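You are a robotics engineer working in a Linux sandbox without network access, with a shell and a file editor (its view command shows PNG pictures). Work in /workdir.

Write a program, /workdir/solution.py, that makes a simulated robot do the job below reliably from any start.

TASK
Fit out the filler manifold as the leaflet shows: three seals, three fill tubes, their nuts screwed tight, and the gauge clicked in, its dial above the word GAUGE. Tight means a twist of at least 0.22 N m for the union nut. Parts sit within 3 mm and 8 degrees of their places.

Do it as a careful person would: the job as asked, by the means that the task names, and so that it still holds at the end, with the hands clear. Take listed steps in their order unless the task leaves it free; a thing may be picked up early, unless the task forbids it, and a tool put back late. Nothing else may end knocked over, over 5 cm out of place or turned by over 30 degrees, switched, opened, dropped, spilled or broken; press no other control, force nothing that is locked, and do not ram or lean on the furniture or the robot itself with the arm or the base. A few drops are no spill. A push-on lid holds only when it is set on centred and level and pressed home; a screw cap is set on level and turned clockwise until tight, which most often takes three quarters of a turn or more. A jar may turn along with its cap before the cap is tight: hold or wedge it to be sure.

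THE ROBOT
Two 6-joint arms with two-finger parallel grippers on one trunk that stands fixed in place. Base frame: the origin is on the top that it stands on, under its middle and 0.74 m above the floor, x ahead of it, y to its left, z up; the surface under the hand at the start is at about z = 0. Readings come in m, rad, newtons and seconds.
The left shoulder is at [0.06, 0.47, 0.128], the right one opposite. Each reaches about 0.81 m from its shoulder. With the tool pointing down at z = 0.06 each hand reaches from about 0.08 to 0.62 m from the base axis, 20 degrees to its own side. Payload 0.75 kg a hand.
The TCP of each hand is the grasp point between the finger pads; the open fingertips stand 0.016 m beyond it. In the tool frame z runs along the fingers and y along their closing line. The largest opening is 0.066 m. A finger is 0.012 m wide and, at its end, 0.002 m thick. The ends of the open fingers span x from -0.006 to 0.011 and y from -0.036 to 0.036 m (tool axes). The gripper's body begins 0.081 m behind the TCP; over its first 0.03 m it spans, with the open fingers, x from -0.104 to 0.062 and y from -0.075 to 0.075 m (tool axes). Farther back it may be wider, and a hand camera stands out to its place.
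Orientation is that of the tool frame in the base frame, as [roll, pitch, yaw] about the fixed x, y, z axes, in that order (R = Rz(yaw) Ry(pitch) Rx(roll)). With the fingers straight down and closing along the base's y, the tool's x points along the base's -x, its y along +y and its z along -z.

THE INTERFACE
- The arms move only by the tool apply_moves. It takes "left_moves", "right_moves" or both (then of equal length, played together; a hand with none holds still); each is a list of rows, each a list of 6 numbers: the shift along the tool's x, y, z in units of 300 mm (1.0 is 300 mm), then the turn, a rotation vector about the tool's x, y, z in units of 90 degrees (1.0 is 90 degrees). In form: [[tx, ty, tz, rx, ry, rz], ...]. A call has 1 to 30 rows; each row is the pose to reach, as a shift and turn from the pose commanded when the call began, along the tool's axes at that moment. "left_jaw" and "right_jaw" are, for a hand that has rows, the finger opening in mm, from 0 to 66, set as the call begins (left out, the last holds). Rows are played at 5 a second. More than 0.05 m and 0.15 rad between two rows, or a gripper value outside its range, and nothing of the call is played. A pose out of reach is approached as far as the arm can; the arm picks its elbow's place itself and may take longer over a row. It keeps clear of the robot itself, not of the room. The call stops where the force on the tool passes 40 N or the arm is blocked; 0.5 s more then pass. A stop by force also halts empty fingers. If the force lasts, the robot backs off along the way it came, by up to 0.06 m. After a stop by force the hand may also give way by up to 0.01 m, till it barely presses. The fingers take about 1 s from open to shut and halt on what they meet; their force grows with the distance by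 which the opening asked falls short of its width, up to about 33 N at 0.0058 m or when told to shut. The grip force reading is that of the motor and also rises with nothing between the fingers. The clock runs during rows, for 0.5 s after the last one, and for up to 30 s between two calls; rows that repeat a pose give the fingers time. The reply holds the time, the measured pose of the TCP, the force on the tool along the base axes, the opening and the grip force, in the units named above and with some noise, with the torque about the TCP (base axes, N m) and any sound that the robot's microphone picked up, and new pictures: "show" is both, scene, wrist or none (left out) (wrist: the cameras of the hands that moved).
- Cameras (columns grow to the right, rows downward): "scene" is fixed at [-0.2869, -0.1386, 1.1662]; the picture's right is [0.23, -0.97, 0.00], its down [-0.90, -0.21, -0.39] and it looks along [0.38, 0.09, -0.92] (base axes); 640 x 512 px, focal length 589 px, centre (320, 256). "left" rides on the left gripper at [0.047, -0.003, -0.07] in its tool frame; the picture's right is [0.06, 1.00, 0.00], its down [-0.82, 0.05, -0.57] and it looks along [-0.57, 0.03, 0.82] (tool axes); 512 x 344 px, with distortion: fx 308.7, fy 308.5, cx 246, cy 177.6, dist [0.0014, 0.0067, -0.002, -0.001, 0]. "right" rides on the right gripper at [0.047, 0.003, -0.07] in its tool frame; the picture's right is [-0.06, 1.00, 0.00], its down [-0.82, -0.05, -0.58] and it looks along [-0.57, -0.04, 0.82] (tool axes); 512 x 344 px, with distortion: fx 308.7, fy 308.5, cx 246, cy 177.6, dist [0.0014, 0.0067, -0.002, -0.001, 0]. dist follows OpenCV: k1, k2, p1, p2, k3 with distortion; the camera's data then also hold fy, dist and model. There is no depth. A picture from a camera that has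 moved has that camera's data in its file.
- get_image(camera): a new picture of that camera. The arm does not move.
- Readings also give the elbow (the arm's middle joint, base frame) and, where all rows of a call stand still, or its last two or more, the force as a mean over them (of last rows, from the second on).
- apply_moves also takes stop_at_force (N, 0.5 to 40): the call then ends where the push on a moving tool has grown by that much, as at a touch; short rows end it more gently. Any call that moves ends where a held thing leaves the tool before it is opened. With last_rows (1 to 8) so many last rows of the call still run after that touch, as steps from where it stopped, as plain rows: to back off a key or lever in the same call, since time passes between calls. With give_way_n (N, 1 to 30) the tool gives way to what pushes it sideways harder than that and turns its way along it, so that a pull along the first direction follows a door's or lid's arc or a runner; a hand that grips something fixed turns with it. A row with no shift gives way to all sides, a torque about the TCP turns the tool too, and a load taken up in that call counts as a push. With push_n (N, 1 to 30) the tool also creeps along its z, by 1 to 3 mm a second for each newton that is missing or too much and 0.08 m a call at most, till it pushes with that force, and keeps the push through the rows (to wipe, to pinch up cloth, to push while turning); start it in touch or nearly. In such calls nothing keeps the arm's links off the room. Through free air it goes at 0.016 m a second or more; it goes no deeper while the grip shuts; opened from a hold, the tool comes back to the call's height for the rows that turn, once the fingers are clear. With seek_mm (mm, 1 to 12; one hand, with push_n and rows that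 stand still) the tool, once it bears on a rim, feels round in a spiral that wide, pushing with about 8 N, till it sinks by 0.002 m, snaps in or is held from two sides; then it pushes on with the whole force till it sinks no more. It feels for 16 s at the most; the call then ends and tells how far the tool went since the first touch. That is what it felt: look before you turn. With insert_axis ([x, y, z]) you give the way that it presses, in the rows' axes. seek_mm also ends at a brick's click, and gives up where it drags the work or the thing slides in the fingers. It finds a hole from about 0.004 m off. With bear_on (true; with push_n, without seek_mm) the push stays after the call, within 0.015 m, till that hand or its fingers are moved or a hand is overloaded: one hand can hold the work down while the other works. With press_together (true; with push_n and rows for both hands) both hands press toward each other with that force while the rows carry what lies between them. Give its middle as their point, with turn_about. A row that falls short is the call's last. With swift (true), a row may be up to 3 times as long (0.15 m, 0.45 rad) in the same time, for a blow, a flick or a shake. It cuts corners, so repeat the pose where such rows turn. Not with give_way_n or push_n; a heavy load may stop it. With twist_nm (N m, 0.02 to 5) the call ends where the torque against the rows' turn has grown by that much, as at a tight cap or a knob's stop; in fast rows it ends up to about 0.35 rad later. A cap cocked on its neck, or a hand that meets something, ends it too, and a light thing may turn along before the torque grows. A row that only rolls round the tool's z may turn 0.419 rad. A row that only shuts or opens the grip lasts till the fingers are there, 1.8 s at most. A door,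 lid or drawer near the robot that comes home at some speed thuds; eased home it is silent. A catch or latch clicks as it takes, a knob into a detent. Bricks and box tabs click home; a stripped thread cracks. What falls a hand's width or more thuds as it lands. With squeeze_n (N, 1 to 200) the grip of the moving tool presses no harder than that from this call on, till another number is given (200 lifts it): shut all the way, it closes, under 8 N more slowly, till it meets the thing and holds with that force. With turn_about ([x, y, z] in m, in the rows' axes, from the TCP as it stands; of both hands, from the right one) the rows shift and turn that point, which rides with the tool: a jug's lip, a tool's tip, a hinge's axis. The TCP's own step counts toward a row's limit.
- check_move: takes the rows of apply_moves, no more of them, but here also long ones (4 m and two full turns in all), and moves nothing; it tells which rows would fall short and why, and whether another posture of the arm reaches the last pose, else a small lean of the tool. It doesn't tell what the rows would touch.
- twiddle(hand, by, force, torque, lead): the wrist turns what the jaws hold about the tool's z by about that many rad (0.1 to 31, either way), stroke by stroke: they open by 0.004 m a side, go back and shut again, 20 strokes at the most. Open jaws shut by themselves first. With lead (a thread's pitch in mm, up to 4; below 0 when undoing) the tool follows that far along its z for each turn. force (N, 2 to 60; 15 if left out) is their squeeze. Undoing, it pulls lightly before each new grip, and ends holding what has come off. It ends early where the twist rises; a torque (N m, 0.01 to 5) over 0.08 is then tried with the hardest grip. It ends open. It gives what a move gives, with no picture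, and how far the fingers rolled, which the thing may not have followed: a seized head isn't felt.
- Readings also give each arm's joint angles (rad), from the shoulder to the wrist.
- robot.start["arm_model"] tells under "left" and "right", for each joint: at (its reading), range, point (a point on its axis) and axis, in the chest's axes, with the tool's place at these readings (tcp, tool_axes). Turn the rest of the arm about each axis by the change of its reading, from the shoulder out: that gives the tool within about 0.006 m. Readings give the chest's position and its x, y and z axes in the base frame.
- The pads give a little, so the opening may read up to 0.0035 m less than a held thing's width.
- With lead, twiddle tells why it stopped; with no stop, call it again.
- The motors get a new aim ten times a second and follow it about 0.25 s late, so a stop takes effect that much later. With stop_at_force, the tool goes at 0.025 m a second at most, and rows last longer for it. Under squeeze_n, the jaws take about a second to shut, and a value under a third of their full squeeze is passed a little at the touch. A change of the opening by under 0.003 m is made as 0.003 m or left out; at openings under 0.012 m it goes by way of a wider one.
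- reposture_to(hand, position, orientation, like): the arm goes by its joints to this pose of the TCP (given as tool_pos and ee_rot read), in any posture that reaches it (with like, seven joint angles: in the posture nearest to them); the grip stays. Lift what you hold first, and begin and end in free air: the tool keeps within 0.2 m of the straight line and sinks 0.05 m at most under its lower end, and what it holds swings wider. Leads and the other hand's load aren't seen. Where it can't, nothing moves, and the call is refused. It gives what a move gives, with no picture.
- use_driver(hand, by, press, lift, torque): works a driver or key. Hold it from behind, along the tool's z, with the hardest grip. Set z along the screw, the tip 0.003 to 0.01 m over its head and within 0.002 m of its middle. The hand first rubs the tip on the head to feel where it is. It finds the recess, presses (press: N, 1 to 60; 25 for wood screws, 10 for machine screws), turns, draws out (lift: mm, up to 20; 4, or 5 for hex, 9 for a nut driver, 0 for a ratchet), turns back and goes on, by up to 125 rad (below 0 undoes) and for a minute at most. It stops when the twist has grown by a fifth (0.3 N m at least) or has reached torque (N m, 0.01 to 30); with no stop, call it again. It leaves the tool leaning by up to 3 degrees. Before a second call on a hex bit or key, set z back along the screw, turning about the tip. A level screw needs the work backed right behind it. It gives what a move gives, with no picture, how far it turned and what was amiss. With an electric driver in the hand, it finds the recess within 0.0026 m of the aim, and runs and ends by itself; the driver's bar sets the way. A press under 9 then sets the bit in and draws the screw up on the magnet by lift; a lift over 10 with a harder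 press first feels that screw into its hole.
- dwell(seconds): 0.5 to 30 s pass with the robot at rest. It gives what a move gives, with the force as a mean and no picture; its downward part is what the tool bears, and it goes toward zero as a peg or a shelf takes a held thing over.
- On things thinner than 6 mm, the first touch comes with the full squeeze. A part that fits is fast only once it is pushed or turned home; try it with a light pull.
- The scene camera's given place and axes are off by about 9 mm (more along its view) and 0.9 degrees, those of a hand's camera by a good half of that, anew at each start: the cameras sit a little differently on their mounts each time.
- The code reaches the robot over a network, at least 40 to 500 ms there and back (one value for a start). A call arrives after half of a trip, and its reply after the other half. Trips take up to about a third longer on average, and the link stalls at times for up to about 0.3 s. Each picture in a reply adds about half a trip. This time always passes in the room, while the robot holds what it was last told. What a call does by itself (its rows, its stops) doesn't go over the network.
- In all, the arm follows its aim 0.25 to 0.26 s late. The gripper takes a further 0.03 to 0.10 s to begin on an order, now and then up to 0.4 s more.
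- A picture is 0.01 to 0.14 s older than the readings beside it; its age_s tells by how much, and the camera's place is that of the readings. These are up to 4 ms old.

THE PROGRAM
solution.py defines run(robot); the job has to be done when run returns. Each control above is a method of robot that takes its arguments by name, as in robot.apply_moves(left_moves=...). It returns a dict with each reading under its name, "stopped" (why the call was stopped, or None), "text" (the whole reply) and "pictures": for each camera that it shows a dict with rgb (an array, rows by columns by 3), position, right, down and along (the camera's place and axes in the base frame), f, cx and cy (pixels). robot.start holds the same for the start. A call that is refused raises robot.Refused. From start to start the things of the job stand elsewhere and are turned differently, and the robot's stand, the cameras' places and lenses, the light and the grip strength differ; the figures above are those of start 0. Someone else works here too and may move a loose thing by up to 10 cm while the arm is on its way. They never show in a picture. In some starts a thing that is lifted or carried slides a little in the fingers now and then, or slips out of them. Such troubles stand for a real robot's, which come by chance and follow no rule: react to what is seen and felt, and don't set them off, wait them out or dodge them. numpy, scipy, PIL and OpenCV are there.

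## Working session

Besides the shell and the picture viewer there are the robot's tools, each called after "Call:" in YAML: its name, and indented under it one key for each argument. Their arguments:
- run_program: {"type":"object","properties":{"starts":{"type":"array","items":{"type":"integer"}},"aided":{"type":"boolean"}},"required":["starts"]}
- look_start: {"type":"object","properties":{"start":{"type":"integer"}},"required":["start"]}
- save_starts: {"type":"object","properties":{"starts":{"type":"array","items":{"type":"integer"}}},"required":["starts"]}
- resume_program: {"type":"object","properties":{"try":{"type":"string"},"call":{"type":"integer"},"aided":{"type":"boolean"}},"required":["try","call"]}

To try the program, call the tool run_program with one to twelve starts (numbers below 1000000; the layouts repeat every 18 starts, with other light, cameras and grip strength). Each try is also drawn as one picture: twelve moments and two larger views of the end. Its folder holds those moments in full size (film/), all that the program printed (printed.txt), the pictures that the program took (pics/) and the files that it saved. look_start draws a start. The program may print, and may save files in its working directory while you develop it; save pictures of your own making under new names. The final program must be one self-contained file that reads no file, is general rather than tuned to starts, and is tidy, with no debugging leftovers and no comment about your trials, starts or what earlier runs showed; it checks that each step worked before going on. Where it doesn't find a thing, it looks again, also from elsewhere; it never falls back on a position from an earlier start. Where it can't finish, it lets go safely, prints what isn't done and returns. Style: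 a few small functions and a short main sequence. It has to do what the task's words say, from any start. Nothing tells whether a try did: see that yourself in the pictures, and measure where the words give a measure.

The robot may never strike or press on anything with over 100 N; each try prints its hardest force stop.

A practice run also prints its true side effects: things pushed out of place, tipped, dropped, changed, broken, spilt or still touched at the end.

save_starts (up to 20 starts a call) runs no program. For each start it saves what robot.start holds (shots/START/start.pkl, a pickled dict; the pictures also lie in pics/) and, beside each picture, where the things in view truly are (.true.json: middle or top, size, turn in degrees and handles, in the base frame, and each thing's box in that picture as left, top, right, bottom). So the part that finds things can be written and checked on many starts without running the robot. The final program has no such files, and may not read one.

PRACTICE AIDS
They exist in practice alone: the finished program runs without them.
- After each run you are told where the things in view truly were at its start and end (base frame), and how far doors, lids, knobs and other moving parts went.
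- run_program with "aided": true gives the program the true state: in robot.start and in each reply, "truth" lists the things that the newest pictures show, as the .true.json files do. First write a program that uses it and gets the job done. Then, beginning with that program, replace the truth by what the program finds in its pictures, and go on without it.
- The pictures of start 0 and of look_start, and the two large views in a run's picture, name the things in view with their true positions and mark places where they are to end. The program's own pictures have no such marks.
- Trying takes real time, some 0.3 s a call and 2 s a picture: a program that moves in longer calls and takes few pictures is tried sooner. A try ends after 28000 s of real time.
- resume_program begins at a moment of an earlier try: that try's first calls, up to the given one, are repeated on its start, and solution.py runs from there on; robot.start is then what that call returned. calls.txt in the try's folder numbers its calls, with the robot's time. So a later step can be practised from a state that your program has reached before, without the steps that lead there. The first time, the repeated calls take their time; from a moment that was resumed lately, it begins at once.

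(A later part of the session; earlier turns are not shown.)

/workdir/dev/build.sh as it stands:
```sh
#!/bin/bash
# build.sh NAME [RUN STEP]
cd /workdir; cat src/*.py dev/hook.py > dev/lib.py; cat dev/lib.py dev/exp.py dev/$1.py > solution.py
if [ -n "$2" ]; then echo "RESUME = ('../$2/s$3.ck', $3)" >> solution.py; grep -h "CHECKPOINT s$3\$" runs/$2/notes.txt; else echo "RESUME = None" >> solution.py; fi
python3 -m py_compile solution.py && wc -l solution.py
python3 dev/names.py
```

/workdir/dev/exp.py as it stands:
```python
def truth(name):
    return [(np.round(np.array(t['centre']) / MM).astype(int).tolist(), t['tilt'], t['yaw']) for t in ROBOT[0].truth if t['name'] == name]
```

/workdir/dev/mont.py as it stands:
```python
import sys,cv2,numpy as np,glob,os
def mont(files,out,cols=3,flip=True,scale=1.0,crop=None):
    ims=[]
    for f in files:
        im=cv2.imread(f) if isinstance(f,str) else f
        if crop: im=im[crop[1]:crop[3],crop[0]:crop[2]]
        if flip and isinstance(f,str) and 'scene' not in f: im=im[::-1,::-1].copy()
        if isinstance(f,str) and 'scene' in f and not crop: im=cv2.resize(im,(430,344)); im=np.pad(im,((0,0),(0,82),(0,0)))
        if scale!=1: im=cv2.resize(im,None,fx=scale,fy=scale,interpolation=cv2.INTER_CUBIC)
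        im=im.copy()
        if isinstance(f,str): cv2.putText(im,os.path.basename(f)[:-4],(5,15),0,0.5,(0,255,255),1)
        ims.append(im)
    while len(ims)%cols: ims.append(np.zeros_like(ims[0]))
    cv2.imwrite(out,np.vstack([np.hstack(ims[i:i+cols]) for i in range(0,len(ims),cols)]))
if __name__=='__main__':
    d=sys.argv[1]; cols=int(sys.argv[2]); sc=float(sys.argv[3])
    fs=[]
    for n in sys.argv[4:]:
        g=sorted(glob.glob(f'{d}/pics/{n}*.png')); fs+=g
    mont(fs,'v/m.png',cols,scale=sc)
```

Call:
run_program:
  starts: [133,134,135,136,137,138,139,140,141,142,143,144]

```text
start 133: the program ran to its end; ended at 1150 s after 634 calls; force stops 0; side effects: none; picture: runs/042_start133/film.png
truly, at the start (base frame, m): tube seal middle [0.385, 0.088, 0.005], turned 171.0 degrees; fill tube middle [0.135, 0.26, 0.089], turned -90.0 degrees; tube seal middle [0.104, -0.196, 0.005], turned 41.0 degrees; fill tube middle [0.2, 0.26, 0.089], turned -90.0 degrees; tube seal middle [0.37, 0.036, 0.005], turned 127.0 degrees; fill tube middle [0.265, 0.26, 0.089], turned -90.0 degrees; union nut middle [0.083, -0.134, 0.012], turned 59.0 degrees; union nut middle [0.339, -0.131, 0.012], turned -138.0 degrees; union nut middle [0.025, -0.265, 0.012], turned -154.0 degrees; pressure gauge middle [0.338, -0.318, 0.012], turned -121.0 degrees; leaflet middle [0.511, -0.382, 0.133], turned -86.0 degrees
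truly, at the end (base frame, m): fill tube middle [0.21, -0.085, 0.105], turned -133.0 degrees; fill tube middle [0.21, 0.065, 0.105], turned -115.0 degrees; fill tube middle [0.21, -0.01, 0.105], turned -93.0 degrees; union nut middle [0.21, -0.085, 0.155], turned 9.0 degrees; union nut middle [0.21, 0.065, 0.155], turned -148.0 degrees; union nut middle [0.21, -0.01, 0.155], turned 148.0 degrees; pressure gauge middle [0.21, -0.155, 0.186], turned -90.0 degrees; leaflet middle [0.511, -0.382, 0.133], turned -86.0 degrees

start 134: the program ran to its end; ended at 1088 s after 608 calls; force stops 0; side effects: none; picture: runs/042_start134/film.png
truly, at the start (base frame, m): tube seal middle [0.311, 0.097, 0.005], turned -148.0 degrees; fill tube middle [0.135, 0.26, 0.089], turned -90.0 degrees; tube seal middle [0.381, 0.287, 0.005], turned 87.0 degrees; fill tube middle [0.2, 0.26, 0.089], turned -90.0 degrees; tube seal middle [0.11, -0.081, 0.005], turned -112.0 degrees; fill tube middle [0.265, 0.26, 0.089], turned -90.0 degrees; union nut middle [0.094, -0.169, 0.012], turned 89.0 degrees; union nut middle [0.378, -0.056, 0.012], turned 133.0 degrees; union nut middle [0.03, -0.284, 0.012], turned 62.0 degrees; pressure gauge middle [0.24, -0.473, 0.012], turned -173.0 degrees; leaflet middle [0.507, -0.332, 0.133], turned -87.0 degrees
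truly, at the end (base frame, m): fill tube middle [0.21, -0.085, 0.105], turned -142.0 degrees; fill tube middle [0.21, 0.064, 0.105], turned -92.0 degrees; fill tube middle [0.21, -0.01, 0.105], turned -103.0 degrees; union nut middle [0.21, -0.085, 0.155], turned 41.0 degrees; union nut middle [0.21, 0.065, 0.155], turned 101.0 degrees; union nut middle [0.21, -0.01, 0.155], turned 5.0 degrees; pressure gauge middle [0.21, -0.155, 0.186], turned -90.0 degrees; leaflet middle [0.507, -0.332, 0.133], turned -87.0 degrees

start 135: the program ran to its end; ended at 1200 s after 614 calls; force stops 0; side effects: none; picture: runs/042_start135/film.png
truly, at the start (base frame, m): tube seal middle [0.156, 0.101, 0.005], turned -96.0 degrees; fill tube middle [-0.015, 0.31, 0.089], turned -90.0 degrees; tube seal middle [0.174, 0.224, 0.005], turned -129.0 degrees; fill tube middle [0.05, 0.31, 0.089], turned -90.0 degrees; tube seal middle [0.165, 0.039, 0.005], turned -141.0 degrees; fill tube middle [0.115, 0.31, 0.089], turned -90.0 degrees; union nut middle [0.027, -0.25, 0.012], turned 36.0 degrees; union nut middle [0.175, -0.092, 0.012], turned 123.0 degrees; union nut middle [0.123, -0.239, 0.012], turned -104.0 degrees; pressure gauge middle [-0.124, -0.131, 0.012], turned 72.0 degrees; leaflet middle [0.346, -0.319, 0.133], turned -87.0 degrees
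truly, at the end (base frame, m): tube seal middle [0.06, 0.04, 0.153], turned -116.0 degrees; fill tube middle [0.06, 0.115, 0.105], turned -61.0 degrees; fill tube middle [0.06, 0.04, 0.105], turned -121.0 degrees; fill tube middle [0.06, -0.035, 0.105], turned -111.0 degrees; union nut middle [0.06, 0.04, 0.155], turned 3.0 degrees; union nut middle [0.06, 0.115, 0.155], turned 73.0 degrees; union nut middle [0.06, -0.035, 0.155], turned -113.0 degrees; pressure gauge middle [0.06, -0.105, 0.186], turned -88.0 degrees; leaflet middle [0.346, -0.319, 0.133], turned -87.0 degrees

start 136: the program ran to its end; ended at 1067 s after 634 calls; force stops 0; side effects: none; picture: runs/042_start136/film.png
truly, at the start (base frame, m): tube seal middle [0.362, -0.129, 0.005], turned 23.0 degrees; fill tube middle [0.135, 0.26, 0.089], turned -90.0 degrees; tube seal middle [0.167, -0.254, 0.005], turned -2.0 degrees; fill tube middle [0.2, 0.26, 0.089], turned -90.0 degrees; tube seal middle [0.351, -0.075, 0.005], turned 74.0 degrees; fill tube middle [0.265, 0.26, 0.089], turned -90.0 degrees; union nut middle [0.311, 0.095, 0.012], turned -83.0 degrees; union nut middle [0.257, -0.291, 0.012], turned -41.0 degrees; union nut middle [0.044, -0.238, 0.012], turned 175.0 degrees; pressure gauge middle [0.352, -0.243, 0.012], turned -58.0 degrees; leaflet middle [0.51, -0.39, 0.133], turned -92.0 degrees
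truly, at the end (base frame, m): fill tube middle [0.21, -0.01, 0.105], turned -132.0 degrees; fill tube middle [0.21, 0.066, 0.105], turned -115.0 degrees; fill tube middle [0.21, -0.086, 0.105], turned -84.0 degrees; union nut middle [0.21, 0.065, 0.155], turned -107.0 degrees; union nut middle [0.21, -0.085, 0.155], turned -27.0 degrees; union nut middle [0.21, -0.01, 0.155], turned 143.0 degrees; pressure gauge middle [0.21, -0.155, 0.186], turned -90.0 degrees; leaflet middle [0.51, -0.39, 0.133], turned -92.0 degrees

start 137: the program ran to its end; ended at 1295 s after 641 calls; force stops 0; side effects: none; picture: runs/042_start137/film.png
truly, at the start (base frame, m): tube seal middle [0.347, 0.102, 0.005], turned -58.0 degrees; fill tube middle [0.135, 0.26, 0.089], turned -90.0 degrees; tube seal middle [0.038, -0.31, 0.005], turned 170.0 degrees; fill tube middle [0.2, 0.26, 0.089], turned -90.0 degrees; tube seal middle [0.095, -0.17, 0.005], turned -84.0 degrees; fill tube middle [0.265, 0.26, 0.089], turned -90.0 degrees; union nut middle [0.344, -0.059, 0.012], turned 91.0 degrees; union nut middle [0.102, 0.018, 0.012], turned 67.0 degrees; union nut middle [0.249, -0.272, 0.012], turned -7.0 degrees; pressure gauge middle [0.403, -0.074, 0.012], turned 96.0 degrees; leaflet middle [0.513, -0.373, 0.133], turned -91.0 degrees
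truly, at the end (base frame, m): fill tube middle [0.21, -0.085, 0.105], turned -134.0 degrees; fill tube middle [0.21, 0.064, 0.105], turned -122.0 degrees; fill tube middle [0.21, -0.01, 0.105], turned -94.0 degrees; union nut middle [0.21, -0.085, 0.155], turned 70.0 degrees; union nut middle [0.21, 0.065, 0.155], turned 47.0 degrees; union nut middle [0.21, -0.01, 0.155], turned -7.0 degrees; pressure gauge middle [0.21, -0.155, 0.186], turned -89.0 degrees; leaflet middle [0.513, -0.373, 0.133], turned -91.0 degrees

start 138: the program ran to its end; ended at 1151 s after 634 calls; force stops 0; side effects: none; picture: runs/042_start138/film.png
truly, at the start (base frame, m): tube seal middle [0.378, -0.026, 0.005], turned 30.0 degrees; fill tube middle [0.135, 0.26, 0.089], turned -90.0 degrees; tube seal middle [0.313, -0.094, 0.005], turned -101.0 degrees; fill tube middle [0.2, 0.26, 0.089], turned -90.0 degrees; tube seal middle [0.393, -0.124, 0.005], turned -141.0 degrees; fill tube middle [0.265, 0.26, 0.089], turned -90.0 degrees; union nut middle [0.268, 0.174, 0.012], turned 148.0 degrees; union nut middle [0.188, -0.299, 0.012], turned 11.0 degrees; union nut middle [0.108, -0.039, 0.012], turned -173.0 degrees; pressure gauge middle [0.299, -0.156, 0.012], turned 79.0 degrees; leaflet middle [0.464, -0.424, 0.133], turned -90.0 degrees
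truly, at the end (base frame, m): fill tube middle [0.21, 0.065, 0.105], turned -112.0 degrees; fill tube middle [0.21, -0.01, 0.105], turned -89.0 degrees; fill tube middle [0.21, -0.085, 0.105], turned -93.0 degrees; union nut middle [0.21, 0.065, 0.155], turned 114.0 degrees; union nut middle [0.21, -0.085, 0.155], turned 1.0 degrees; union nut middle [0.21, -0.01, 0.155], turned 149.0 degrees; pressure gauge middle [0.21, -0.155, 0.186], turned -90.0 degrees; leaflet middle [0.464, -0.424, 0.133], turned -90.0 degrees

start 139: the program ran to its end; ended at 1085 s after 636 calls; force stops 0; side effects: none; picture: runs/042_start139/film.png
truly, at the start (base frame, m): tube seal middle [0.285, 0.394, 0.005], turned 172.0 degrees; fill tube middle [0.135, 0.31, 0.089], turned -90.0 degrees; tube seal middle [0.348, 0.197, 0.005], turned 156.0 degrees; fill tube middle [0.2, 0.31, 0.089], turned -90.0 degrees; tube seal middle [0.109, -0.006, 0.005], turned -16.0 degrees; fill tube middle [0.265, 0.31, 0.089], turned -90.0 degrees; union nut middle [0.342, -0.155, 0.012], turned -68.0 degrees; union nut middle [0.202, -0.429, 0.012], turned -103.0 degrees; union nut middle [0.361, -0.01, 0.012], turned -89.0 degrees; pressure gauge middle [0.309, -0.068, 0.012], turned 65.0 degrees; leaflet middle [0.511, -0.327, 0.133], turned -91.0 degrees
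truly, at the end (base frame, m): fill tube middle [0.21, -0.035, 0.105], turned -123.0 degrees; fill tube middle [0.21, 0.115, 0.105], turned -83.0 degrees; fill tube middle [0.21, 0.039, 0.105], turned -122.0 degrees; union nut middle [0.21, -0.035, 0.155], turned -75.0 degrees; union nut middle [0.21, 0.04, 0.155], turned 163.0 degrees; union nut middle [0.21, 0.115, 0.155], turned -113.0 degrees; pressure gauge middle [0.21, -0.105, 0.186], turned -90.0 degrees; leaflet middle [0.511, -0.327, 0.133], turned -91.0 degrees

start 140: the program ran to its end; ended at 1087 s after 637 calls; force stops 0; side effects: none; picture: runs/042_start140/film.png
truly, at the start (base frame, m): tube seal middle [0.012, -0.175, 0.005], turned 16.0 degrees; fill tube middle [0.135, 0.26, 0.089], turned -90.0 degrees; tube seal middle [0.275, 0.176, 0.005], turned -74.0 degrees; fill tube middle [0.2, 0.26, 0.089], turned -90.0 degrees; tube seal middle [0.129, -0.349, 0.005], turned 120.0 degrees; fill tube middle [0.265, 0.26, 0.089], turned -90.0 degrees; union nut middle [0.201, -0.301, 0.012], turned -86.0 degrees; union nut middle [0.13, -0.211, 0.012], turned -7.0 degrees; union nut middle [0.106, -0.1, 0.012], turned -145.0 degrees; pressure gauge middle [0.287, -0.219, 0.012], turned -2.0 degrees; leaflet middle [0.457, -0.382, 0.133], turned -86.0 degrees
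truly, at the end (base frame, m): fill tube middle [0.21, -0.011, 0.105], turned -122.0 degrees; fill tube middle [0.21, 0.065, 0.105], turned -124.0 degrees; fill tube middle [0.21, -0.085, 0.105], turned -96.0 degrees; union nut middle [0.21, -0.01, 0.155], turned -95.0 degrees; union nut middle [0.21, -0.085, 0.155], turned -46.0 degrees; union nut middle [0.21, 0.065, 0.155], turned -155.0 degrees; pressure gauge middle [0.21, -0.155, 0.186], turned -90.0 degrees; leaflet middle [0.457, -0.382, 0.133], turned -86.0 degrees

start 141: the program ran to its end; ended at 1207 s after 656 calls; force stops 0; side effects: none; picture: runs/042_start141/film.png
truly, at the start (base frame, m): tube seal middle [0.042, -0.153, 0.005], turned 31.0 degrees; fill tube middle [0.135, 0.26, 0.089], turned -90.0 degrees; tube seal middle [0.128, -0.091, 0.005], turned 67.0 degrees; fill tube middle [0.2, 0.26, 0.089], turned -90.0 degrees; tube seal middle [0.065, -0.297, 0.005], turned -118.0 degrees; fill tube middle [0.265, 0.26, 0.089], turned -90.0 degrees; union nut middle [0.204, -0.315, 0.012], turned -164.0 degrees; union nut middle [0.187, -0.248, 0.012], turned 168.0 degrees; union nut middle [0.422, -0.01, 0.012], turned -64.0 degrees; pressure gauge middle [0.219, -0.449, 0.012], turned -37.0 degrees; leaflet middle [0.481, -0.416, 0.133], turned -83.0 degrees
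truly, at the end (base frame, m): fill tube middle [0.21, 0.065, 0.105], turned -112.0 degrees; fill tube middle [0.21, -0.01, 0.105], turned -69.0 degrees; fill tube middle [0.21, -0.085, 0.105], turned -86.0 degrees; union nut middle [0.21, -0.085, 0.155], turned -173.0 degrees; union nut middle [0.21, -0.01, 0.155], turned 163.0 degrees; union nut middle [0.21, 0.065, 0.155], turned -103.0 degrees; pressure gauge middle [0.21, -0.155, 0.186], turned -89.0 degrees; leaflet middle [0.481, -0.416, 0.133], turned -83.0 degrees

start 142: the program ran to its end; ended at 1115 s after 644 calls; force stops 0; side effects: none; picture: runs/042_start142/film.png
truly, at the start (base frame, m): tube seal middle [0.404, 0.215, 0.005], turned -71.0 degrees; fill tube middle [0.135, 0.31, 0.089], turned -90.0 degrees; tube seal middle [0.117, 0.185, 0.005], turned 85.0 degrees; fill tube middle [0.2, 0.31, 0.089], turned -90.0 degrees; tube seal middle [0.325, 0.079, 0.005], turned -1.0 degrees; fill tube middle [0.265, 0.31, 0.089], turned -90.0 degrees; union nut middle [0.094, 0.028, 0.012], turned 108.0 degrees; union nut middle [0.365, -0.083, 0.012], turned 41.0 degrees; union nut middle [0.242, -0.219, 0.012], turned 38.0 degrees; pressure gauge middle [0.348, -0.217, 0.012], turned 8.0 degrees; leaflet middle [0.511, -0.357, 0.133], turned -90.0 degrees
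truly, at the end (base frame, m): fill tube middle [0.21, 0.115, 0.105], turned -102.0 degrees; fill tube middle [0.21, 0.04, 0.105], turned -101.0 degrees; fill tube middle [0.21, -0.035, 0.105], turned -102.0 degrees; union nut middle [0.21, 0.04, 0.155], turned 116.0 degrees; union nut middle [0.21, 0.115, 0.155], turned 3.0 degrees; union nut middle [0.21, -0.035, 0.155], turned 28.0 degrees; pressure gauge middle [0.21, -0.105, 0.186], turned -90.0 degrees; leaflet middle [0.511, -0.357, 0.133], turned -90.0 degrees

start 143: the program ran to its end; ended at 1019 s after 591 calls; force stops 0; side effects: none; picture: runs/042_start143/film.png
truly, at the start (base frame, m): tube seal middle [0.063, 0.111, 0.005], turned 160.0 degrees; fill tube middle [0.135, 0.26, 0.089], turned -90.0 degrees; tube seal middle [0.37, -0.003, 0.005], turned -80.0 degrees; fill tube middle [0.2, 0.26, 0.089], turned -90.0 degrees; tube seal middle [0.351, 0.042, 0.005], turned -3.0 degrees; fill tube middle [0.265, 0.26, 0.089], turned -90.0 degrees; union nut middle [0.18, -0.349, 0.012], turned -82.0 degrees; union nut middle [0.093, -0.123, 0.012], turned 1.0 degrees; union nut middle [0.313, -0.097, 0.012], turned 0.0 degrees; pressure gauge middle [0.307, -0.325, 0.012], turned 57.0 degrees; leaflet middle [0.5, -0.349, 0.133], turned -92.0 degrees
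truly, at the end (base frame, m): fill tube middle [0.21, -0.085, 0.105], turned -122.0 degrees; fill tube middle [0.21, 0.065, 0.105], turned -102.0 degrees; fill tube middle [0.21, -0.01, 0.105], turned -92.0 degrees; union nut middle [0.21, -0.01, 0.155], turned -24.0 degrees; union nut middle [0.21, 0.065, 0.155], turned 4.0 degrees; union nut middle [0.21, -0.085, 0.155], turned -4.0 degrees; pressure gauge middle [0.21, -0.155, 0.186], turned -90.0 degrees; leaflet middle [0.5, -0.349, 0.133], turned -92.0 degrees

start 144: the program ran to its end; ended at 1075 s after 620 calls; force stops 0; side effects: none; picture: runs/042_start144/film.png
truly, at the start (base frame, m): tube seal middle [0.374, -0.033, 0.005], turned 160.0 degrees; fill tube middle [0.135, 0.26, 0.089], turned -90.0 degrees; tube seal middle [0.085, -0.097, 0.005], turned 148.0 degrees; fill tube middle [0.2, 0.26, 0.089], turned -90.0 degrees; tube seal middle [0.102, -0.197, 0.005], turned 59.0 degrees; fill tube middle [0.265, 0.26, 0.089], turned -90.0 degrees; union nut middle [0.091, -0.31, 0.012], turned -39.0 degrees; union nut middle [0.201, -0.285, 0.012], turned -139.0 degrees; union nut middle [0.015, -0.246, 0.012], turned 47.0 degrees; pressure gauge middle [0.275, -0.48, 0.012], turned 135.0 degrees; leaflet middle [0.462, -0.394, 0.133], turned -89.0 degrees
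truly, at the end (base frame, m): fill tube middle [0.21, -0.085, 0.105], turned -123.0 degrees; fill tube middle [0.21, -0.01, 0.105], turned -134.0 degrees; fill tube middle [0.21, 0.065, 0.105], turned -123.0 degrees; union nut middle [0.21, -0.01, 0.155], turned 163.0 degrees; union nut middle [0.21, -0.085, 0.155], turned -148.0 degrees; union nut middle [0.21, 0.065, 0.155], turned -27.0 degrees; pressure gauge middle [0.21, -0.155, 0.186], turned -90.0 degrees; leaflet middle [0.462, -0.394, 0.133], turned -89.0 degrees
```

```bash
cd /workdir; for d in runs/042_*; do echo "$d: $(wc -c < $d/printed.txt) $(head -c 200 $d/printed.txt)"; done; ls runs/042_start135; tail -3 runs/042_start135/calls.txt; cp final.py dev/final_042.py; df -h . | tail -1
```

```text
runs/042_start133: 0 
runs/042_start134: 0 
runs/042_start135: 0 
runs/042_start136: 0 
runs/042_start137: 0 
runs/042_start138: 0 
runs/042_start139: 0 
runs/042_start140: 0 
runs/042_start141: 0 
runs/042_start142: 0 
runs/042_start143: 0 
runs/042_start144: 0 
calls.txt
film
film.png
pics
printed.txt
solution.py
611 1194.0 s apply_moves
612 1199.1 s apply_moves
613 1200.1 s apply_moves
/dev/vda        252G   37G   45G  46% /
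```

View /workdir/runs/042_start135/film.png

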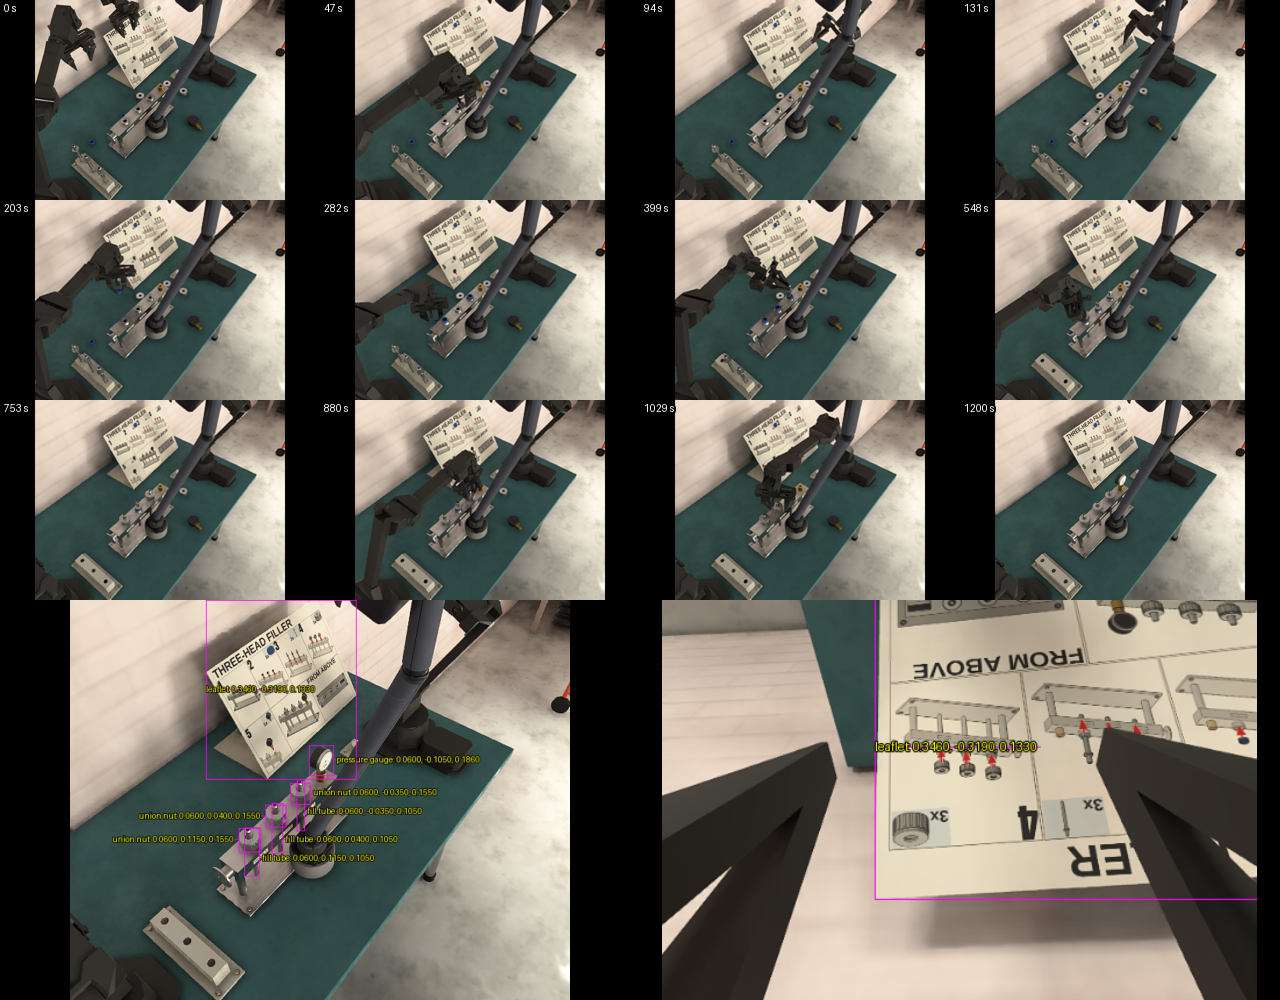

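Call:
run_program:
  starts: [145,146,147,148,149,150,151,152,153,154,155,156]

```text
start 145: the program ran to its end; ended at 1124 s after 630 calls; force stops 0; side effects: none; picture: runs/043_start145/film.png
truly, at the start (base frame, m): tube seal middle [0.011, 0.093, 0.005], turned -125.0 degrees; fill tube middle [0.135, 0.26, 0.089], turned -90.0 degrees; fill tube middle [0.2, 0.26, 0.089], turned -90.0 degrees; tube seal middle [0.296, 0.189, 0.005], turned -47.0 degrees; fill tube middle [0.265, 0.26, 0.089], turned -90.0 degrees; union nut middle [0.246, -0.269, 0.012], turned -145.0 degrees; union nut middle [0.139, -0.018, 0.012], turned -118.0 degrees; union nut middle [0.037, -0.169, 0.012], turned 139.0 degrees; pressure gauge middle [0.323, -0.131, 0.012], turned -63.0 degrees; leaflet middle [0.514, -0.374, 0.133], turned -89.0 degrees
truly, at the end (base frame, m): fill tube middle [0.21, -0.084, 0.105], turned -123.0 degrees; fill tube middle [0.21, -0.01, 0.105], turned -133.0 degrees; fill tube middle [0.21, 0.065, 0.105], turned -123.0 degrees; union nut middle [0.21, -0.085, 0.155], turned -139.0 degrees; union nut middle [0.21, -0.01, 0.155], turned -151.0 degrees; union nut middle [0.21, 0.065, 0.155], turned 79.0 degrees; pressure gauge middle [0.21, -0.155, 0.186], turned -90.0 degrees; leaflet middle [0.514, -0.374, 0.133], turned -89.0 degrees

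start 146: the program ran to its end; ended at 1079 s after 605 calls; force stops 0; side effects: none; picture: runs/043_start146/film.png
truly, at the start (base frame, m): tube seal middle [0.081, 0.121, 0.005], turned -116.0 degrees; fill tube middle [0.135, 0.26, 0.089], turned -90.0 degrees; tube seal middle [0.38, 0.16, 0.005], turned -41.0 degrees; fill tube middle [0.2, 0.26, 0.089], turned -90.0 degrees; tube seal middle [0.012, 0.136, 0.005], turned -128.0 degrees; fill tube middle [0.265, 0.26, 0.089], turned -90.0 degrees; union nut middle [0.335, -0.156, 0.012], turned 70.0 degrees; union nut middle [0.36, 0.032, 0.012], turned -130.0 degrees; union nut middle [-0.001, -0.309, 0.012], turned -171.0 degrees; pressure gauge middle [0.111, -0.147, 0.012], turned -55.0 degrees; leaflet middle [0.489, -0.379, 0.133], turned -87.0 degrees
truly, at the end (base frame, m): fill tube middle [0.21, -0.085, 0.105], turned -122.0 degrees; fill tube middle [0.21, 0.065, 0.105], turned -82.0 degrees; fill tube middle [0.21, -0.011, 0.105], turned -102.0 degrees; union nut middle [0.21, -0.085, 0.155], turned 62.0 degrees; union nut middle [0.21, 0.065, 0.155], turned -154.0 degrees; union nut middle [0.21, -0.01, 0.155], turned -154.0 degrees; pressure gauge middle [0.21, -0.155, 0.186], turned -90.0 degrees; leaflet middle [0.489, -0.379, 0.133], turned -87.0 degrees

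start 147: the program ran to its end; ended at 1343 s after 720 calls; force stops 0; side effects: none; picture: runs/043_start147/film.png
truly, at the start (base frame, m): tube seal middle [0.107, -0.157, 0.005], turned 21.0 degrees; fill tube middle [0.135, 0.21, 0.089], turned -90.0 degrees; tube seal middle [0.345, -0.229, 0.005], turned -107.0 degrees; fill tube middle [0.2, 0.21, 0.089], turned -90.0 degrees; tube seal middle [0.316, -0.184, 0.005], turned -174.0 degrees; fill tube middle [0.265, 0.21, 0.089], turned -90.0 degrees; union nut middle [0.097, -0.326, 0.012], turned 42.0 degrees; union nut middle [0.23, -0.323, 0.012], turned -173.0 degrees; union nut middle [0.024, -0.185, 0.012], turned -65.0 degrees; pressure gauge middle [0.307, -0.47, 0.018], turned 96.0 degrees; leaflet middle [0.499, -0.355, 0.133], turned -88.0 degrees
truly, at the end (base frame, m): fill tube middle [0.21, -0.135, 0.105], turned -141.0 degrees; fill tube middle [0.21, -0.06, 0.105], turned -131.0 degrees; fill tube middle [0.21, 0.015, 0.105], turned -91.0 degrees; union nut middle [0.21, -0.06, 0.155], turned -81.0 degrees; union nut middle [0.21, -0.135, 0.155], turned -170.0 degrees; union nut middle [0.21, 0.015, 0.155], turned -109.0 degrees; pressure gauge middle [0.21, -0.205, 0.186], turned -90.0 degrees; leaflet middle [0.499, -0.355, 0.133], turned -88.0 degrees

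start 148: the program ran to its end; ended at 1179 s after 631 calls; force stops 0; side effects: none; picture: runs/043_start148/film.png
truly, at the start (base frame, m): tube seal middle [0.363, 0.122, 0.005], turned -86.0 degrees; fill tube middle [0.135, 0.26, 0.089], turned -90.0 degrees; tube seal middle [0.361, 0.19, 0.005], turned -110.0 degrees; fill tube middle [0.2, 0.26, 0.089], turned -90.0 degrees; tube seal middle [0.275, 0.05, 0.005], turned 114.0 degrees; fill tube middle [0.265, 0.26, 0.089], turned -90.0 degrees; union nut middle [0.146, -0.319, 0.012], turned 142.0 degrees; union nut middle [0.111, -0.085, 0.012], turned 65.0 degrees; union nut middle [0.334, -0.109, 0.012], turned -98.0 degrees; pressure gauge middle [0.049, -0.264, 0.012], turned 169.0 degrees; leaflet middle [0.48, -0.407, 0.133], turned -92.0 degrees
truly, at the end (base frame, m): fill tube middle [0.21, 0.065, 0.105], turned -71.0 degrees; fill tube middle [0.21, -0.01, 0.105], turned -72.0 degrees; fill tube middle [0.21, -0.085, 0.105], turned -84.0 degrees; union nut middle [0.21, -0.01, 0.155], turned 174.0 degrees; union nut middle [0.21, 0.065, 0.155], turned 55.0 degrees; union nut middle [0.21, -0.085, 0.155], turned -107.0 degrees; pressure gauge middle [0.21, -0.155, 0.186], turned -89.0 degrees; leaflet middle [0.48, -0.407, 0.133], turned -92.0 degrees

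start 149: the program ran to its end; ended at 1118 s after 629 calls; force stops 1, the hardest at 40 N; side effects: none; picture: runs/043_start149/film.png
truly, at the start (base frame, m): tube seal middle [0.174, 0.348, 0.005], turned -164.0 degrees; fill tube middle [0.085, 0.21, 0.089], turned -90.0 degrees; tube seal middle [0.28, 0.066, 0.005], turned 155.0 degrees; fill tube middle [0.15, 0.21, 0.089], turned -90.0 degrees; tube seal middle [0.141, -0.354, 0.005], turned 21.0 degrees; fill tube middle [0.215, 0.21, 0.089], turned -90.0 degrees; union nut middle [0.234, -0.298, 0.012], turned -96.0 degrees; union nut middle [-0.039, -0.264, 0.012], turned -86.0 degrees; union nut middle [0.351, -0.114, 0.012], turned 110.0 degrees; pressure gauge middle [0.037, -0.254, 0.012], turned -176.0 degrees; leaflet middle [0.423, -0.48, 0.133], turned -88.0 degrees
truly, at the end (base frame, m): fill tube middle [0.16, -0.136, 0.105], turned -132.0 degrees; fill tube middle [0.16, 0.015, 0.105], turned -112.0 degrees; fill tube middle [0.16, -0.06, 0.105], turned -32.0 degrees; union nut middle [0.16, -0.135, 0.155], turned -93.0 degrees; union nut middle [0.16, -0.06, 0.155], turned -139.0 degrees; union nut middle [0.16, 0.015, 0.155], turned 109.0 degrees; pressure gauge middle [0.16, -0.205, 0.186], turned -90.0 degrees; leaflet middle [0.423, -0.48, 0.133], turned -88.0 degrees

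start 150: the program ran to its end; ended at 1356 s after 681 calls; force stops 0; side effects: none; picture: runs/043_start150/film.png
truly, at the start (base frame, m): tube seal middle [0.225, 0.19, 0.005], turned 20.0 degrees; fill tube middle [0.135, 0.26, 0.089], turned -90.0 degrees; tube seal middle [0.093, -0.041, 0.005], turned 106.0 degrees; fill tube middle [0.2, 0.26, 0.089], turned -90.0 degrees; tube seal middle [0.1, -0.223, 0.005], turned -170.0 degrees; fill tube middle [0.265, 0.26, 0.089], turned -90.0 degrees; union nut middle [0.081, -0.141, 0.012], turned 62.0 degrees; union nut middle [0.327, 0.054, 0.012], turned 61.0 degrees; union nut middle [0.33, -0.3, 0.012], turned -10.0 degrees; pressure gauge middle [0.285, -0.208, 0.015], turned -58.0 degrees; leaflet middle [0.508, -0.386, 0.133], turned -88.0 degrees
truly, at the end (base frame, m): fill tube middle [0.21, -0.085, 0.105], turned -132.0 degrees; fill tube middle [0.21, -0.01, 0.105], turned -131.0 degrees; fill tube middle [0.21, 0.065, 0.105], turned -108.0 degrees; union nut middle [0.21, -0.085, 0.155], turned 14.0 degrees; union nut middle [0.21, 0.065, 0.155], turned 24.0 degrees; union nut middle [0.21, -0.01, 0.155], turned 2.0 degrees; pressure gauge middle [0.21, -0.155, 0.186], turned -90.0 degrees; leaflet middle [0.508, -0.386, 0.133], turned -88.0 degrees

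start 151: the program ran to its end; ended at 1026 s after 610 calls; force stops 0; side effects: none; picture: runs/043_start151/film.png
truly, at the start (base frame, m): tube seal middle [0.385, 0.088, 0.005], turned 171.0 degrees; fill tube middle [0.135, 0.26, 0.089], turned -90.0 degrees; tube seal middle [0.104, -0.196, 0.005], turned 41.0 degrees; fill tube middle [0.2, 0.26, 0.089], turned -90.0 degrees; tube seal middle [0.37, 0.036, 0.005], turned 127.0 degrees; fill tube middle [0.265, 0.26, 0.089], turned -90.0 degrees; union nut middle [0.083, -0.134, 0.012], turned 59.0 degrees; union nut middle [0.339, -0.131, 0.012], turned -138.0 degrees; union nut middle [0.025, -0.265, 0.012], turned -154.0 degrees; pressure gauge middle [0.338, -0.318, 0.012], turned -121.0 degrees; leaflet middle [0.511, -0.381, 0.133], turned -86.0 degrees
truly, at the end (base frame, m): fill tube middle [0.21, -0.085, 0.105], turned -122.0 degrees; fill tube middle [0.21, -0.011, 0.105], turned -132.0 degrees; fill tube middle [0.21, 0.065, 0.105], turned -122.0 degrees; union nut middle [0.21, -0.085, 0.155], turned 26.0 degrees; union nut middle [0.21, 0.065, 0.155], turned -133.0 degrees; union nut middle [0.21, -0.01, 0.155], turned 150.0 degrees; pressure gauge middle [0.21, -0.155, 0.186], turned -90.0 degrees; leaflet middle [0.511, -0.381, 0.133], turned -86.0 degrees

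start 152: the program ran to its end; ended at 1134 s after 633 calls; force stops 0; side effects: none; picture: runs/043_start152/film.png
truly, at the start (base frame, m): tube seal middle [0.311, 0.097, 0.005], turned -148.0 degrees; fill tube middle [0.135, 0.26, 0.089], turned -90.0 degrees; tube seal middle [0.381, 0.287, 0.005], turned 87.0 degrees; fill tube middle [0.2, 0.26, 0.089], turned -90.0 degrees; tube seal middle [0.11, -0.081, 0.005], turned -111.0 degrees; fill tube middle [0.265, 0.26, 0.089], turned -90.0 degrees; union nut middle [0.094, -0.169, 0.012], turned 89.0 degrees; union nut middle [0.378, -0.056, 0.012], turned 133.0 degrees; union nut middle [0.03, -0.284, 0.012], turned 62.0 degrees; pressure gauge middle [0.24, -0.473, 0.012], turned -173.0 degrees; leaflet middle [0.507, -0.332, 0.133], turned -87.0 degrees
truly, at the end (base frame, m): fill tube middle [0.21, -0.085, 0.105], turned -123.0 degrees; fill tube middle [0.21, 0.065, 0.105], turned -83.0 degrees; fill tube middle [0.21, -0.01, 0.105], turned -102.0 degrees; union nut middle [0.21, -0.01, 0.155], turned 73.0 degrees; union nut middle [0.21, 0.065, 0.155], turned 85.0 degrees; union nut middle [0.21, -0.085, 0.155], turned 3.0 degrees; pressure gauge middle [0.21, -0.155, 0.186], turned -90.0 degrees; leaflet middle [0.507, -0.332, 0.133], turned -87.0 degrees

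start 153: the program ran to its end; ended at 1174 s after 638 calls; force stops 0; side effects: none; picture: runs/043_start153/film.png
truly, at the start (base frame, m): tube seal middle [0.156, 0.101, 0.005], turned -96.0 degrees; fill tube middle [-0.015, 0.31, 0.089], turned -90.0 degrees; tube seal middle [0.174, 0.224, 0.005], turned -129.0 degrees; fill tube middle [0.05, 0.31, 0.089], turned -90.0 degrees; tube seal middle [0.165, 0.039, 0.005], turned -141.0 degrees; fill tube middle [0.115, 0.31, 0.089], turned -90.0 degrees; union nut middle [0.027, -0.25, 0.012], turned 36.0 degrees; union nut middle [0.175, -0.092, 0.012], turned 123.0 degrees; union nut middle [0.123, -0.239, 0.012], turned -104.0 degrees; pressure gauge middle [-0.124, -0.131, 0.012], turned 72.0 degrees; leaflet middle [0.346, -0.319, 0.133], turned -87.0 degrees
truly, at the end (base frame, m): tube seal middle [0.06, 0.04, 0.153], turned -107.0 degrees; fill tube middle [0.06, 0.114, 0.105], turned -65.0 degrees; fill tube middle [0.06, 0.04, 0.105], turned -92.0 degrees; fill tube middle [0.06, -0.035, 0.105], turned -107.0 degrees; union nut middle [0.06, 0.04, 0.155], turned -12.0 degrees; union nut middle [0.06, 0.115, 0.155], turned 75.0 degrees; union nut middle [0.06, -0.035, 0.155], turned -94.0 degrees; pressure gauge middle [0.06, -0.105, 0.186], turned -89.0 degrees; leaflet middle [0.346, -0.319, 0.133], turned -87.0 degrees

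start 154: the program ran to its end; ended at 1004 s after 594 calls; force stops 0; side effects: none; picture: runs/043_start154/film.png
truly, at the start (base frame, m): tube seal middle [0.362, -0.129, 0.005], turned 23.0 degrees; fill tube middle [0.135, 0.26, 0.089], turned -90.0 degrees; tube seal middle [0.167, -0.254, 0.005], turned -2.0 degrees; fill tube middle [0.2, 0.26, 0.089], turned -90.0 degrees; tube seal middle [0.351, -0.075, 0.005], turned 74.0 degrees; fill tube middle [0.265, 0.26, 0.089], turned -90.0 degrees; union nut middle [0.311, 0.095, 0.012], turned -83.0 degrees; union nut middle [0.257, -0.291, 0.012], turned -41.0 degrees; union nut middle [0.044, -0.238, 0.012], turned 175.0 degrees; pressure gauge middle [0.352, -0.243, 0.012], turned -58.0 degrees; leaflet middle [0.51, -0.39, 0.133], turned -92.0 degrees
truly, at the end (base frame, m): fill tube middle [0.21, -0.011, 0.105], turned -113.0 degrees; fill tube middle [0.21, 0.065, 0.105], turned -122.0 degrees; fill tube middle [0.21, -0.085, 0.105], turned -92.0 degrees; union nut middle [0.21, 0.065, 0.155], turned -123.0 degrees; union nut middle [0.21, -0.085, 0.155], turned -41.0 degrees; union nut middle [0.21, -0.01, 0.155], turned 141.0 degrees; pressure gauge middle [0.21, -0.155, 0.186], turned -89.0 degrees; leaflet middle [0.51, -0.39, 0.133], turned -92.0 degrees

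start 155: the program ran to its end; ended at 1095 s after 614 calls; force stops 0; side effects: none; picture: runs/043_start155/film.png
truly, at the start (base frame, m): tube seal middle [0.347, 0.102, 0.005], turned -58.0 degrees; fill tube middle [0.135, 0.26, 0.089], turned -90.0 degrees; tube seal middle [0.038, -0.31, 0.005], turned 170.0 degrees; fill tube middle [0.2, 0.26, 0.089], turned -90.0 degrees; tube seal middle [0.095, -0.17, 0.005], turned -84.0 degrees; fill tube middle [0.265, 0.26, 0.089], turned -90.0 degrees; union nut middle [0.344, -0.059, 0.012], turned 91.0 degrees; union nut middle [0.102, 0.018, 0.012], turned 67.0 degrees; union nut middle [0.249, -0.272, 0.012], turned -7.0 degrees; pressure gauge middle [0.403, -0.074, 0.012], turned 96.0 degrees; leaflet middle [0.513, -0.373, 0.133], turned -91.0 degrees
truly, at the end (base frame, m): fill tube middle [0.211, -0.085, 0.105], turned -132.0 degrees; fill tube middle [0.21, 0.065, 0.105], turned -122.0 degrees; fill tube middle [0.21, -0.011, 0.105], turned -92.0 degrees; union nut middle [0.21, -0.085, 0.155], turned 90.0 degrees; union nut middle [0.21, 0.065, 0.155], turned 62.0 degrees; union nut middle [0.21, -0.01, 0.155], turned 10.0 degrees; pressure gauge middle [0.21, -0.155, 0.186], turned -89.0 degrees; leaflet middle [0.513, -0.373, 0.133], turned -91.0 degrees

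start 156: the program ran to its end; ended at 1269 s after 615 calls; force stops 0; side effects: none; picture: runs/043_start156/film.png
truly, at the start (base frame, m): tube seal middle [0.378, -0.026, 0.005], turned 30.0 degrees; fill tube middle [0.135, 0.26, 0.089], turned -90.0 degrees; tube seal middle [0.313, -0.094, 0.005], turned -101.0 degrees; fill tube middle [0.2, 0.26, 0.089], turned -90.0 degrees; tube seal middle [0.393, -0.124, 0.005], turned -141.0 degrees; fill tube middle [0.265, 0.26, 0.089], turned -90.0 degrees; union nut middle [0.268, 0.174, 0.012], turned 148.0 degrees; union nut middle [0.188, -0.299, 0.012], turned 11.0 degrees; union nut middle [0.108, -0.039, 0.012], turned -173.0 degrees; pressure gauge middle [0.299, -0.156, 0.012], turned 79.0 degrees; leaflet middle [0.464, -0.424, 0.133], turned -90.0 degrees
truly, at the end (base frame, m): fill tube middle [0.21, 0.065, 0.105], turned -119.0 degrees; fill tube middle [0.21, -0.01, 0.105], turned -82.0 degrees; fill tube middle [0.21, -0.085, 0.105], turned -94.0 degrees; union nut middle [0.21, 0.065, 0.155], turned 97.0 degrees; union nut middle [0.21, -0.085, 0.155], turned 0.0 degrees; union nut middle [0.21, -0.01, 0.155], turned 148.0 degrees; pressure gauge middle [0.21, -0.155, 0.186], turned -90.0 degrees; leaflet middle [0.464, -0.424, 0.133], turned -90.0 degrees
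```

```bash
cd /workdir; cat runs/043_*/printed.txt; grep -v "apply_moves$" runs/043_start149/calls.txt | head; ls runs/043_start149/pics | wc -l; ls runs/043_start149/pics | head -4; ls runs/043_start149/film; cat dev/show.py | head -40
```

```text
220
000_left.json
000_left.png
000_right.json
000_right.png
00_0s.png
01_43s.png
02_86s.png
03_127s.png
04_197s.png
05_282s.png
06_351s.png
07_482s.png
08_660s.png
09_816s.png
10_955s.png
11_1118s.png
import sys; sys.path.insert(0,'dev')
from lib import *
from mont import mont
def overlay(view, sets, scale=1, text='', crop=None):
    im=cv2.resize(view.picture['rgb'][:,:,::-1],None,fx=scale,fy=scale,interpolation=cv2.INTER_CUBIC)
    for P,col in sets:
        for u in (view.pixels(P) if P.shape[-1]==3 else P):
            if np.all(np.abs(u)<3000): cv2.circle(im,tuple(np.round(((u+.5)*scale-.5)*16).astype(int)),14,col,-1,cv2.LINE_AA,4)
    if crop is not None:
        c,h=crop; u=np.int32(view.pixels(np.array(c))*scale); h=int(h*scale); im=np.pad(im,((h,h),(h,h),(0,0))); u=np.clip(u,0,np.array(im.shape[1::-1])-2*h); im=im[u[1]:u[1]+2*h,u[0]:u[0]+2*h]
    im=im[::-1,::-1].copy(); cv2.putText(im,str(text),(5,15),0,0.5,(0,255,255),1); return im
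def stream(f):
    out=[]
    with open(f,'rb') as h:
        while True:
            try: out.append(pickle.load(h))
            except EOFError: return out
def views(run):
    V={}
    for n,name,pic,q,w,eye,err,cam in stream(run+'/views.pkl'):
        v=View(pic,cam,finger_outlines(eye,w)); v.name,v.q,v.w,v.eye,v.err,v.n=name,q,w,eye,err,n; V[n]=v
    return V
R_,G_,B_,Y_=(0,0,255),(0,255,0),(255,100,0),(0,255,255)
```

View /workdir/runs/043_start149/film.png

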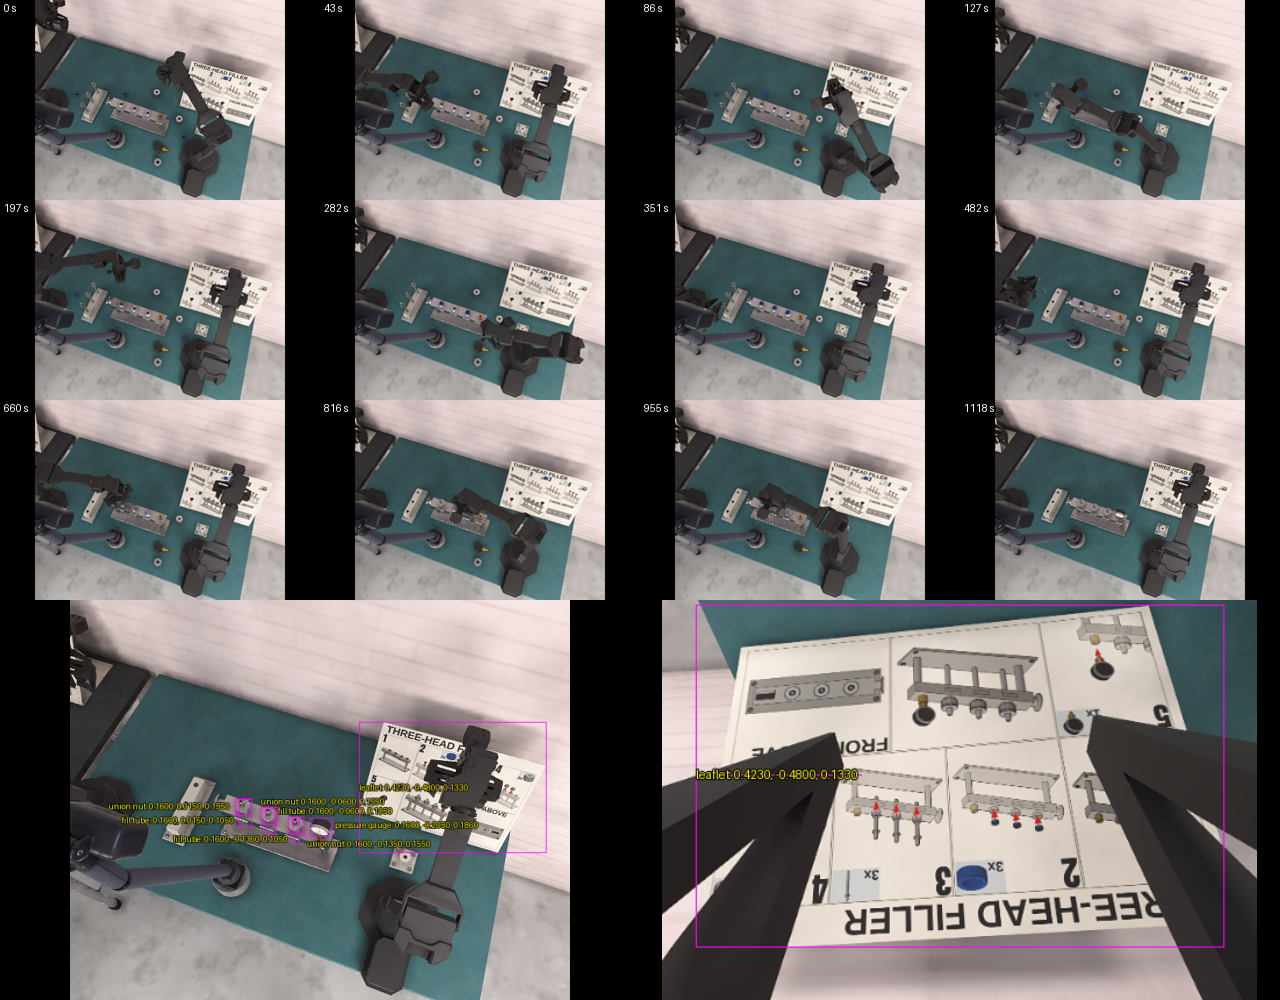

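```bash
cd /workdir; dev/build.sh full; cat dev/tr.sh; sed -n 1,62p dev/hook.py
```

```text
1991 solution.py
#!/bin/bash
for r in runs/$1*; do echo "## ${r#runs/}: $(grep -E 'TROUBLE|landed|carry trouble|Traceback' $r/notes.txt | sed -E 's/ \[.*\]$//; s/TROUBLE //; s/the (left|right) arm was held up: stopped in row//; s/; the commanded.*//; s/\(the readings.*//; s/landed on the rim/RIM/' | grep -v 'carry trouble' | cut -c1-75 | head -${2:-14} | tr '\n' ';')"; done
# ---- development harness
import pickle, sys, time, os, traceback
np.set_printoptions(precision=3, suppress=True, linewidth=200)
_log = open('notes.txt', 'w') if __name__ != 'lib' else sys.stdout
ROBOT = [None]
def note(*a):
    a = [round(float(x), 4) if isinstance(x, (float, np.floating)) else x for x in a]
    print('[%s]' % (ROBOT[0].n if ROBOT[0] else ''), *a, file=_log, flush=True)
class Proxy:
    def __init__(s, robot, n=0):
        s.robot, s.n, s.start, s.Refused = robot, n, robot.start, robot.Refused
    def __getattr__(s, name):
        if name.startswith('__'): raise AttributeError(name)
        def call(**kw):
            r = getattr(s.robot, name)(**kw); s.n += 1
            if r.get('truth'): s.truth = r['truth']
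            extra = [l for l in r['text'].split('\n') if not l.startswith(('t:', 'left', 'right', 'chest', 'stops so far'))]
            if extra or r['stopped']: note(name, 'TEXT', extra, r['stopped'])
            with open('calls.pkl', 'ab') as f: pickle.dump((s.n, name, kw, r), f)
            return r
        return call
VIEWS = []
_view = Arm.view
def _logged_view(self):
    v = _view(self)
    with open('views.pkl', 'ab') as f: pickle.dump((ROBOT[0].n, self.name, v.picture, self.q, self.width, self.eye, self.errors, v.camera), f)
    return v
Arm.view = _logged_view
def freeze(x):
    if isinstance(x, Model): return {'__model': x.name}
    if isinstance(x, Seat): return {'__seat': freeze(list(x))}
    if callable(x): return {'__edges': [manifold_edges, RACK.edges, STAND.edges, seal_top_edges].index(x)}
    if isinstance(x, (list, tuple)): return type(x)(freeze(y) for y in x)
    if type(x).__name__ in ('Arm', 'Station', 'Part'): return {'__cls': type(x).__name__, **{k: freeze(v) for k, v in vars(x).items() if k not in ('robot', 'reply', 'left', 'right', 'busy')}}
    return x
def thaw(x, robot):
    if isinstance(x, dict) and '__model' in x: return [m for m in (SEAL, NUT, TUBE, GAUGE) if m.name == x['__model']][0]
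    if isinstance(x, dict) and '__seat' in x: return Seat(*thaw(x['__seat'], robot))
    if isinstance(x, dict) and '__edges' in x: return [manifold_edges, RACK.edges, STAND.edges, seal_top_edges][x['__edges']]
    if isinstance(x, (list, tuple)): return type(x)(thaw(y, robot) for y in x)
    if isinstance(x, dict) and '__cls' in x:
        o = object.__new__(globals()[x['__cls']]); vars(o).update({k: thaw(v, robot) for k, v in x.items() if k != '__cls'})
        if x['__cls'] == 'Arm': o.robot = robot; o.reply = robot.start if robot else None; vars(o).pop('lag', 0); o.heard = ''; '011' in CK[0] and o.forget_aim()
        if x['__cls'] == 'Station': o.left, o.right = o.arms; vars(o).setdefault('lost', None); vars(o).setdefault('mishaps', []); o.busy = o.left
        if x['__cls'] == 'Part': vars(o).setdefault('seat', None); vars(o).setdefault('turned', 0); vars(o).setdefault('doubtful', False)
        return o
    return x
def checkpoint(station, name):
    pickle.dump((ROBOT[0].n, freeze(station)), open(name + '.ck', 'wb')); note('CHECKPOINT', name)
CK = ['']
def restore(robot, path):
    CK[0] = path
    n, s = pickle.load(open(path, 'rb'))
    if robot: robot.n = n
    return thaw(s, robot)
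def harness(main):
    def run(robot):
        ROBOT[0] = robot = Proxy(robot); t = time.time()
        try: main(robot)
        except Exception: note(traceback.format_exc()); print(traceback.format_exc()[-160:])
        note('real', time.time() - t, 'cpu', time.process_time())
    return run
```

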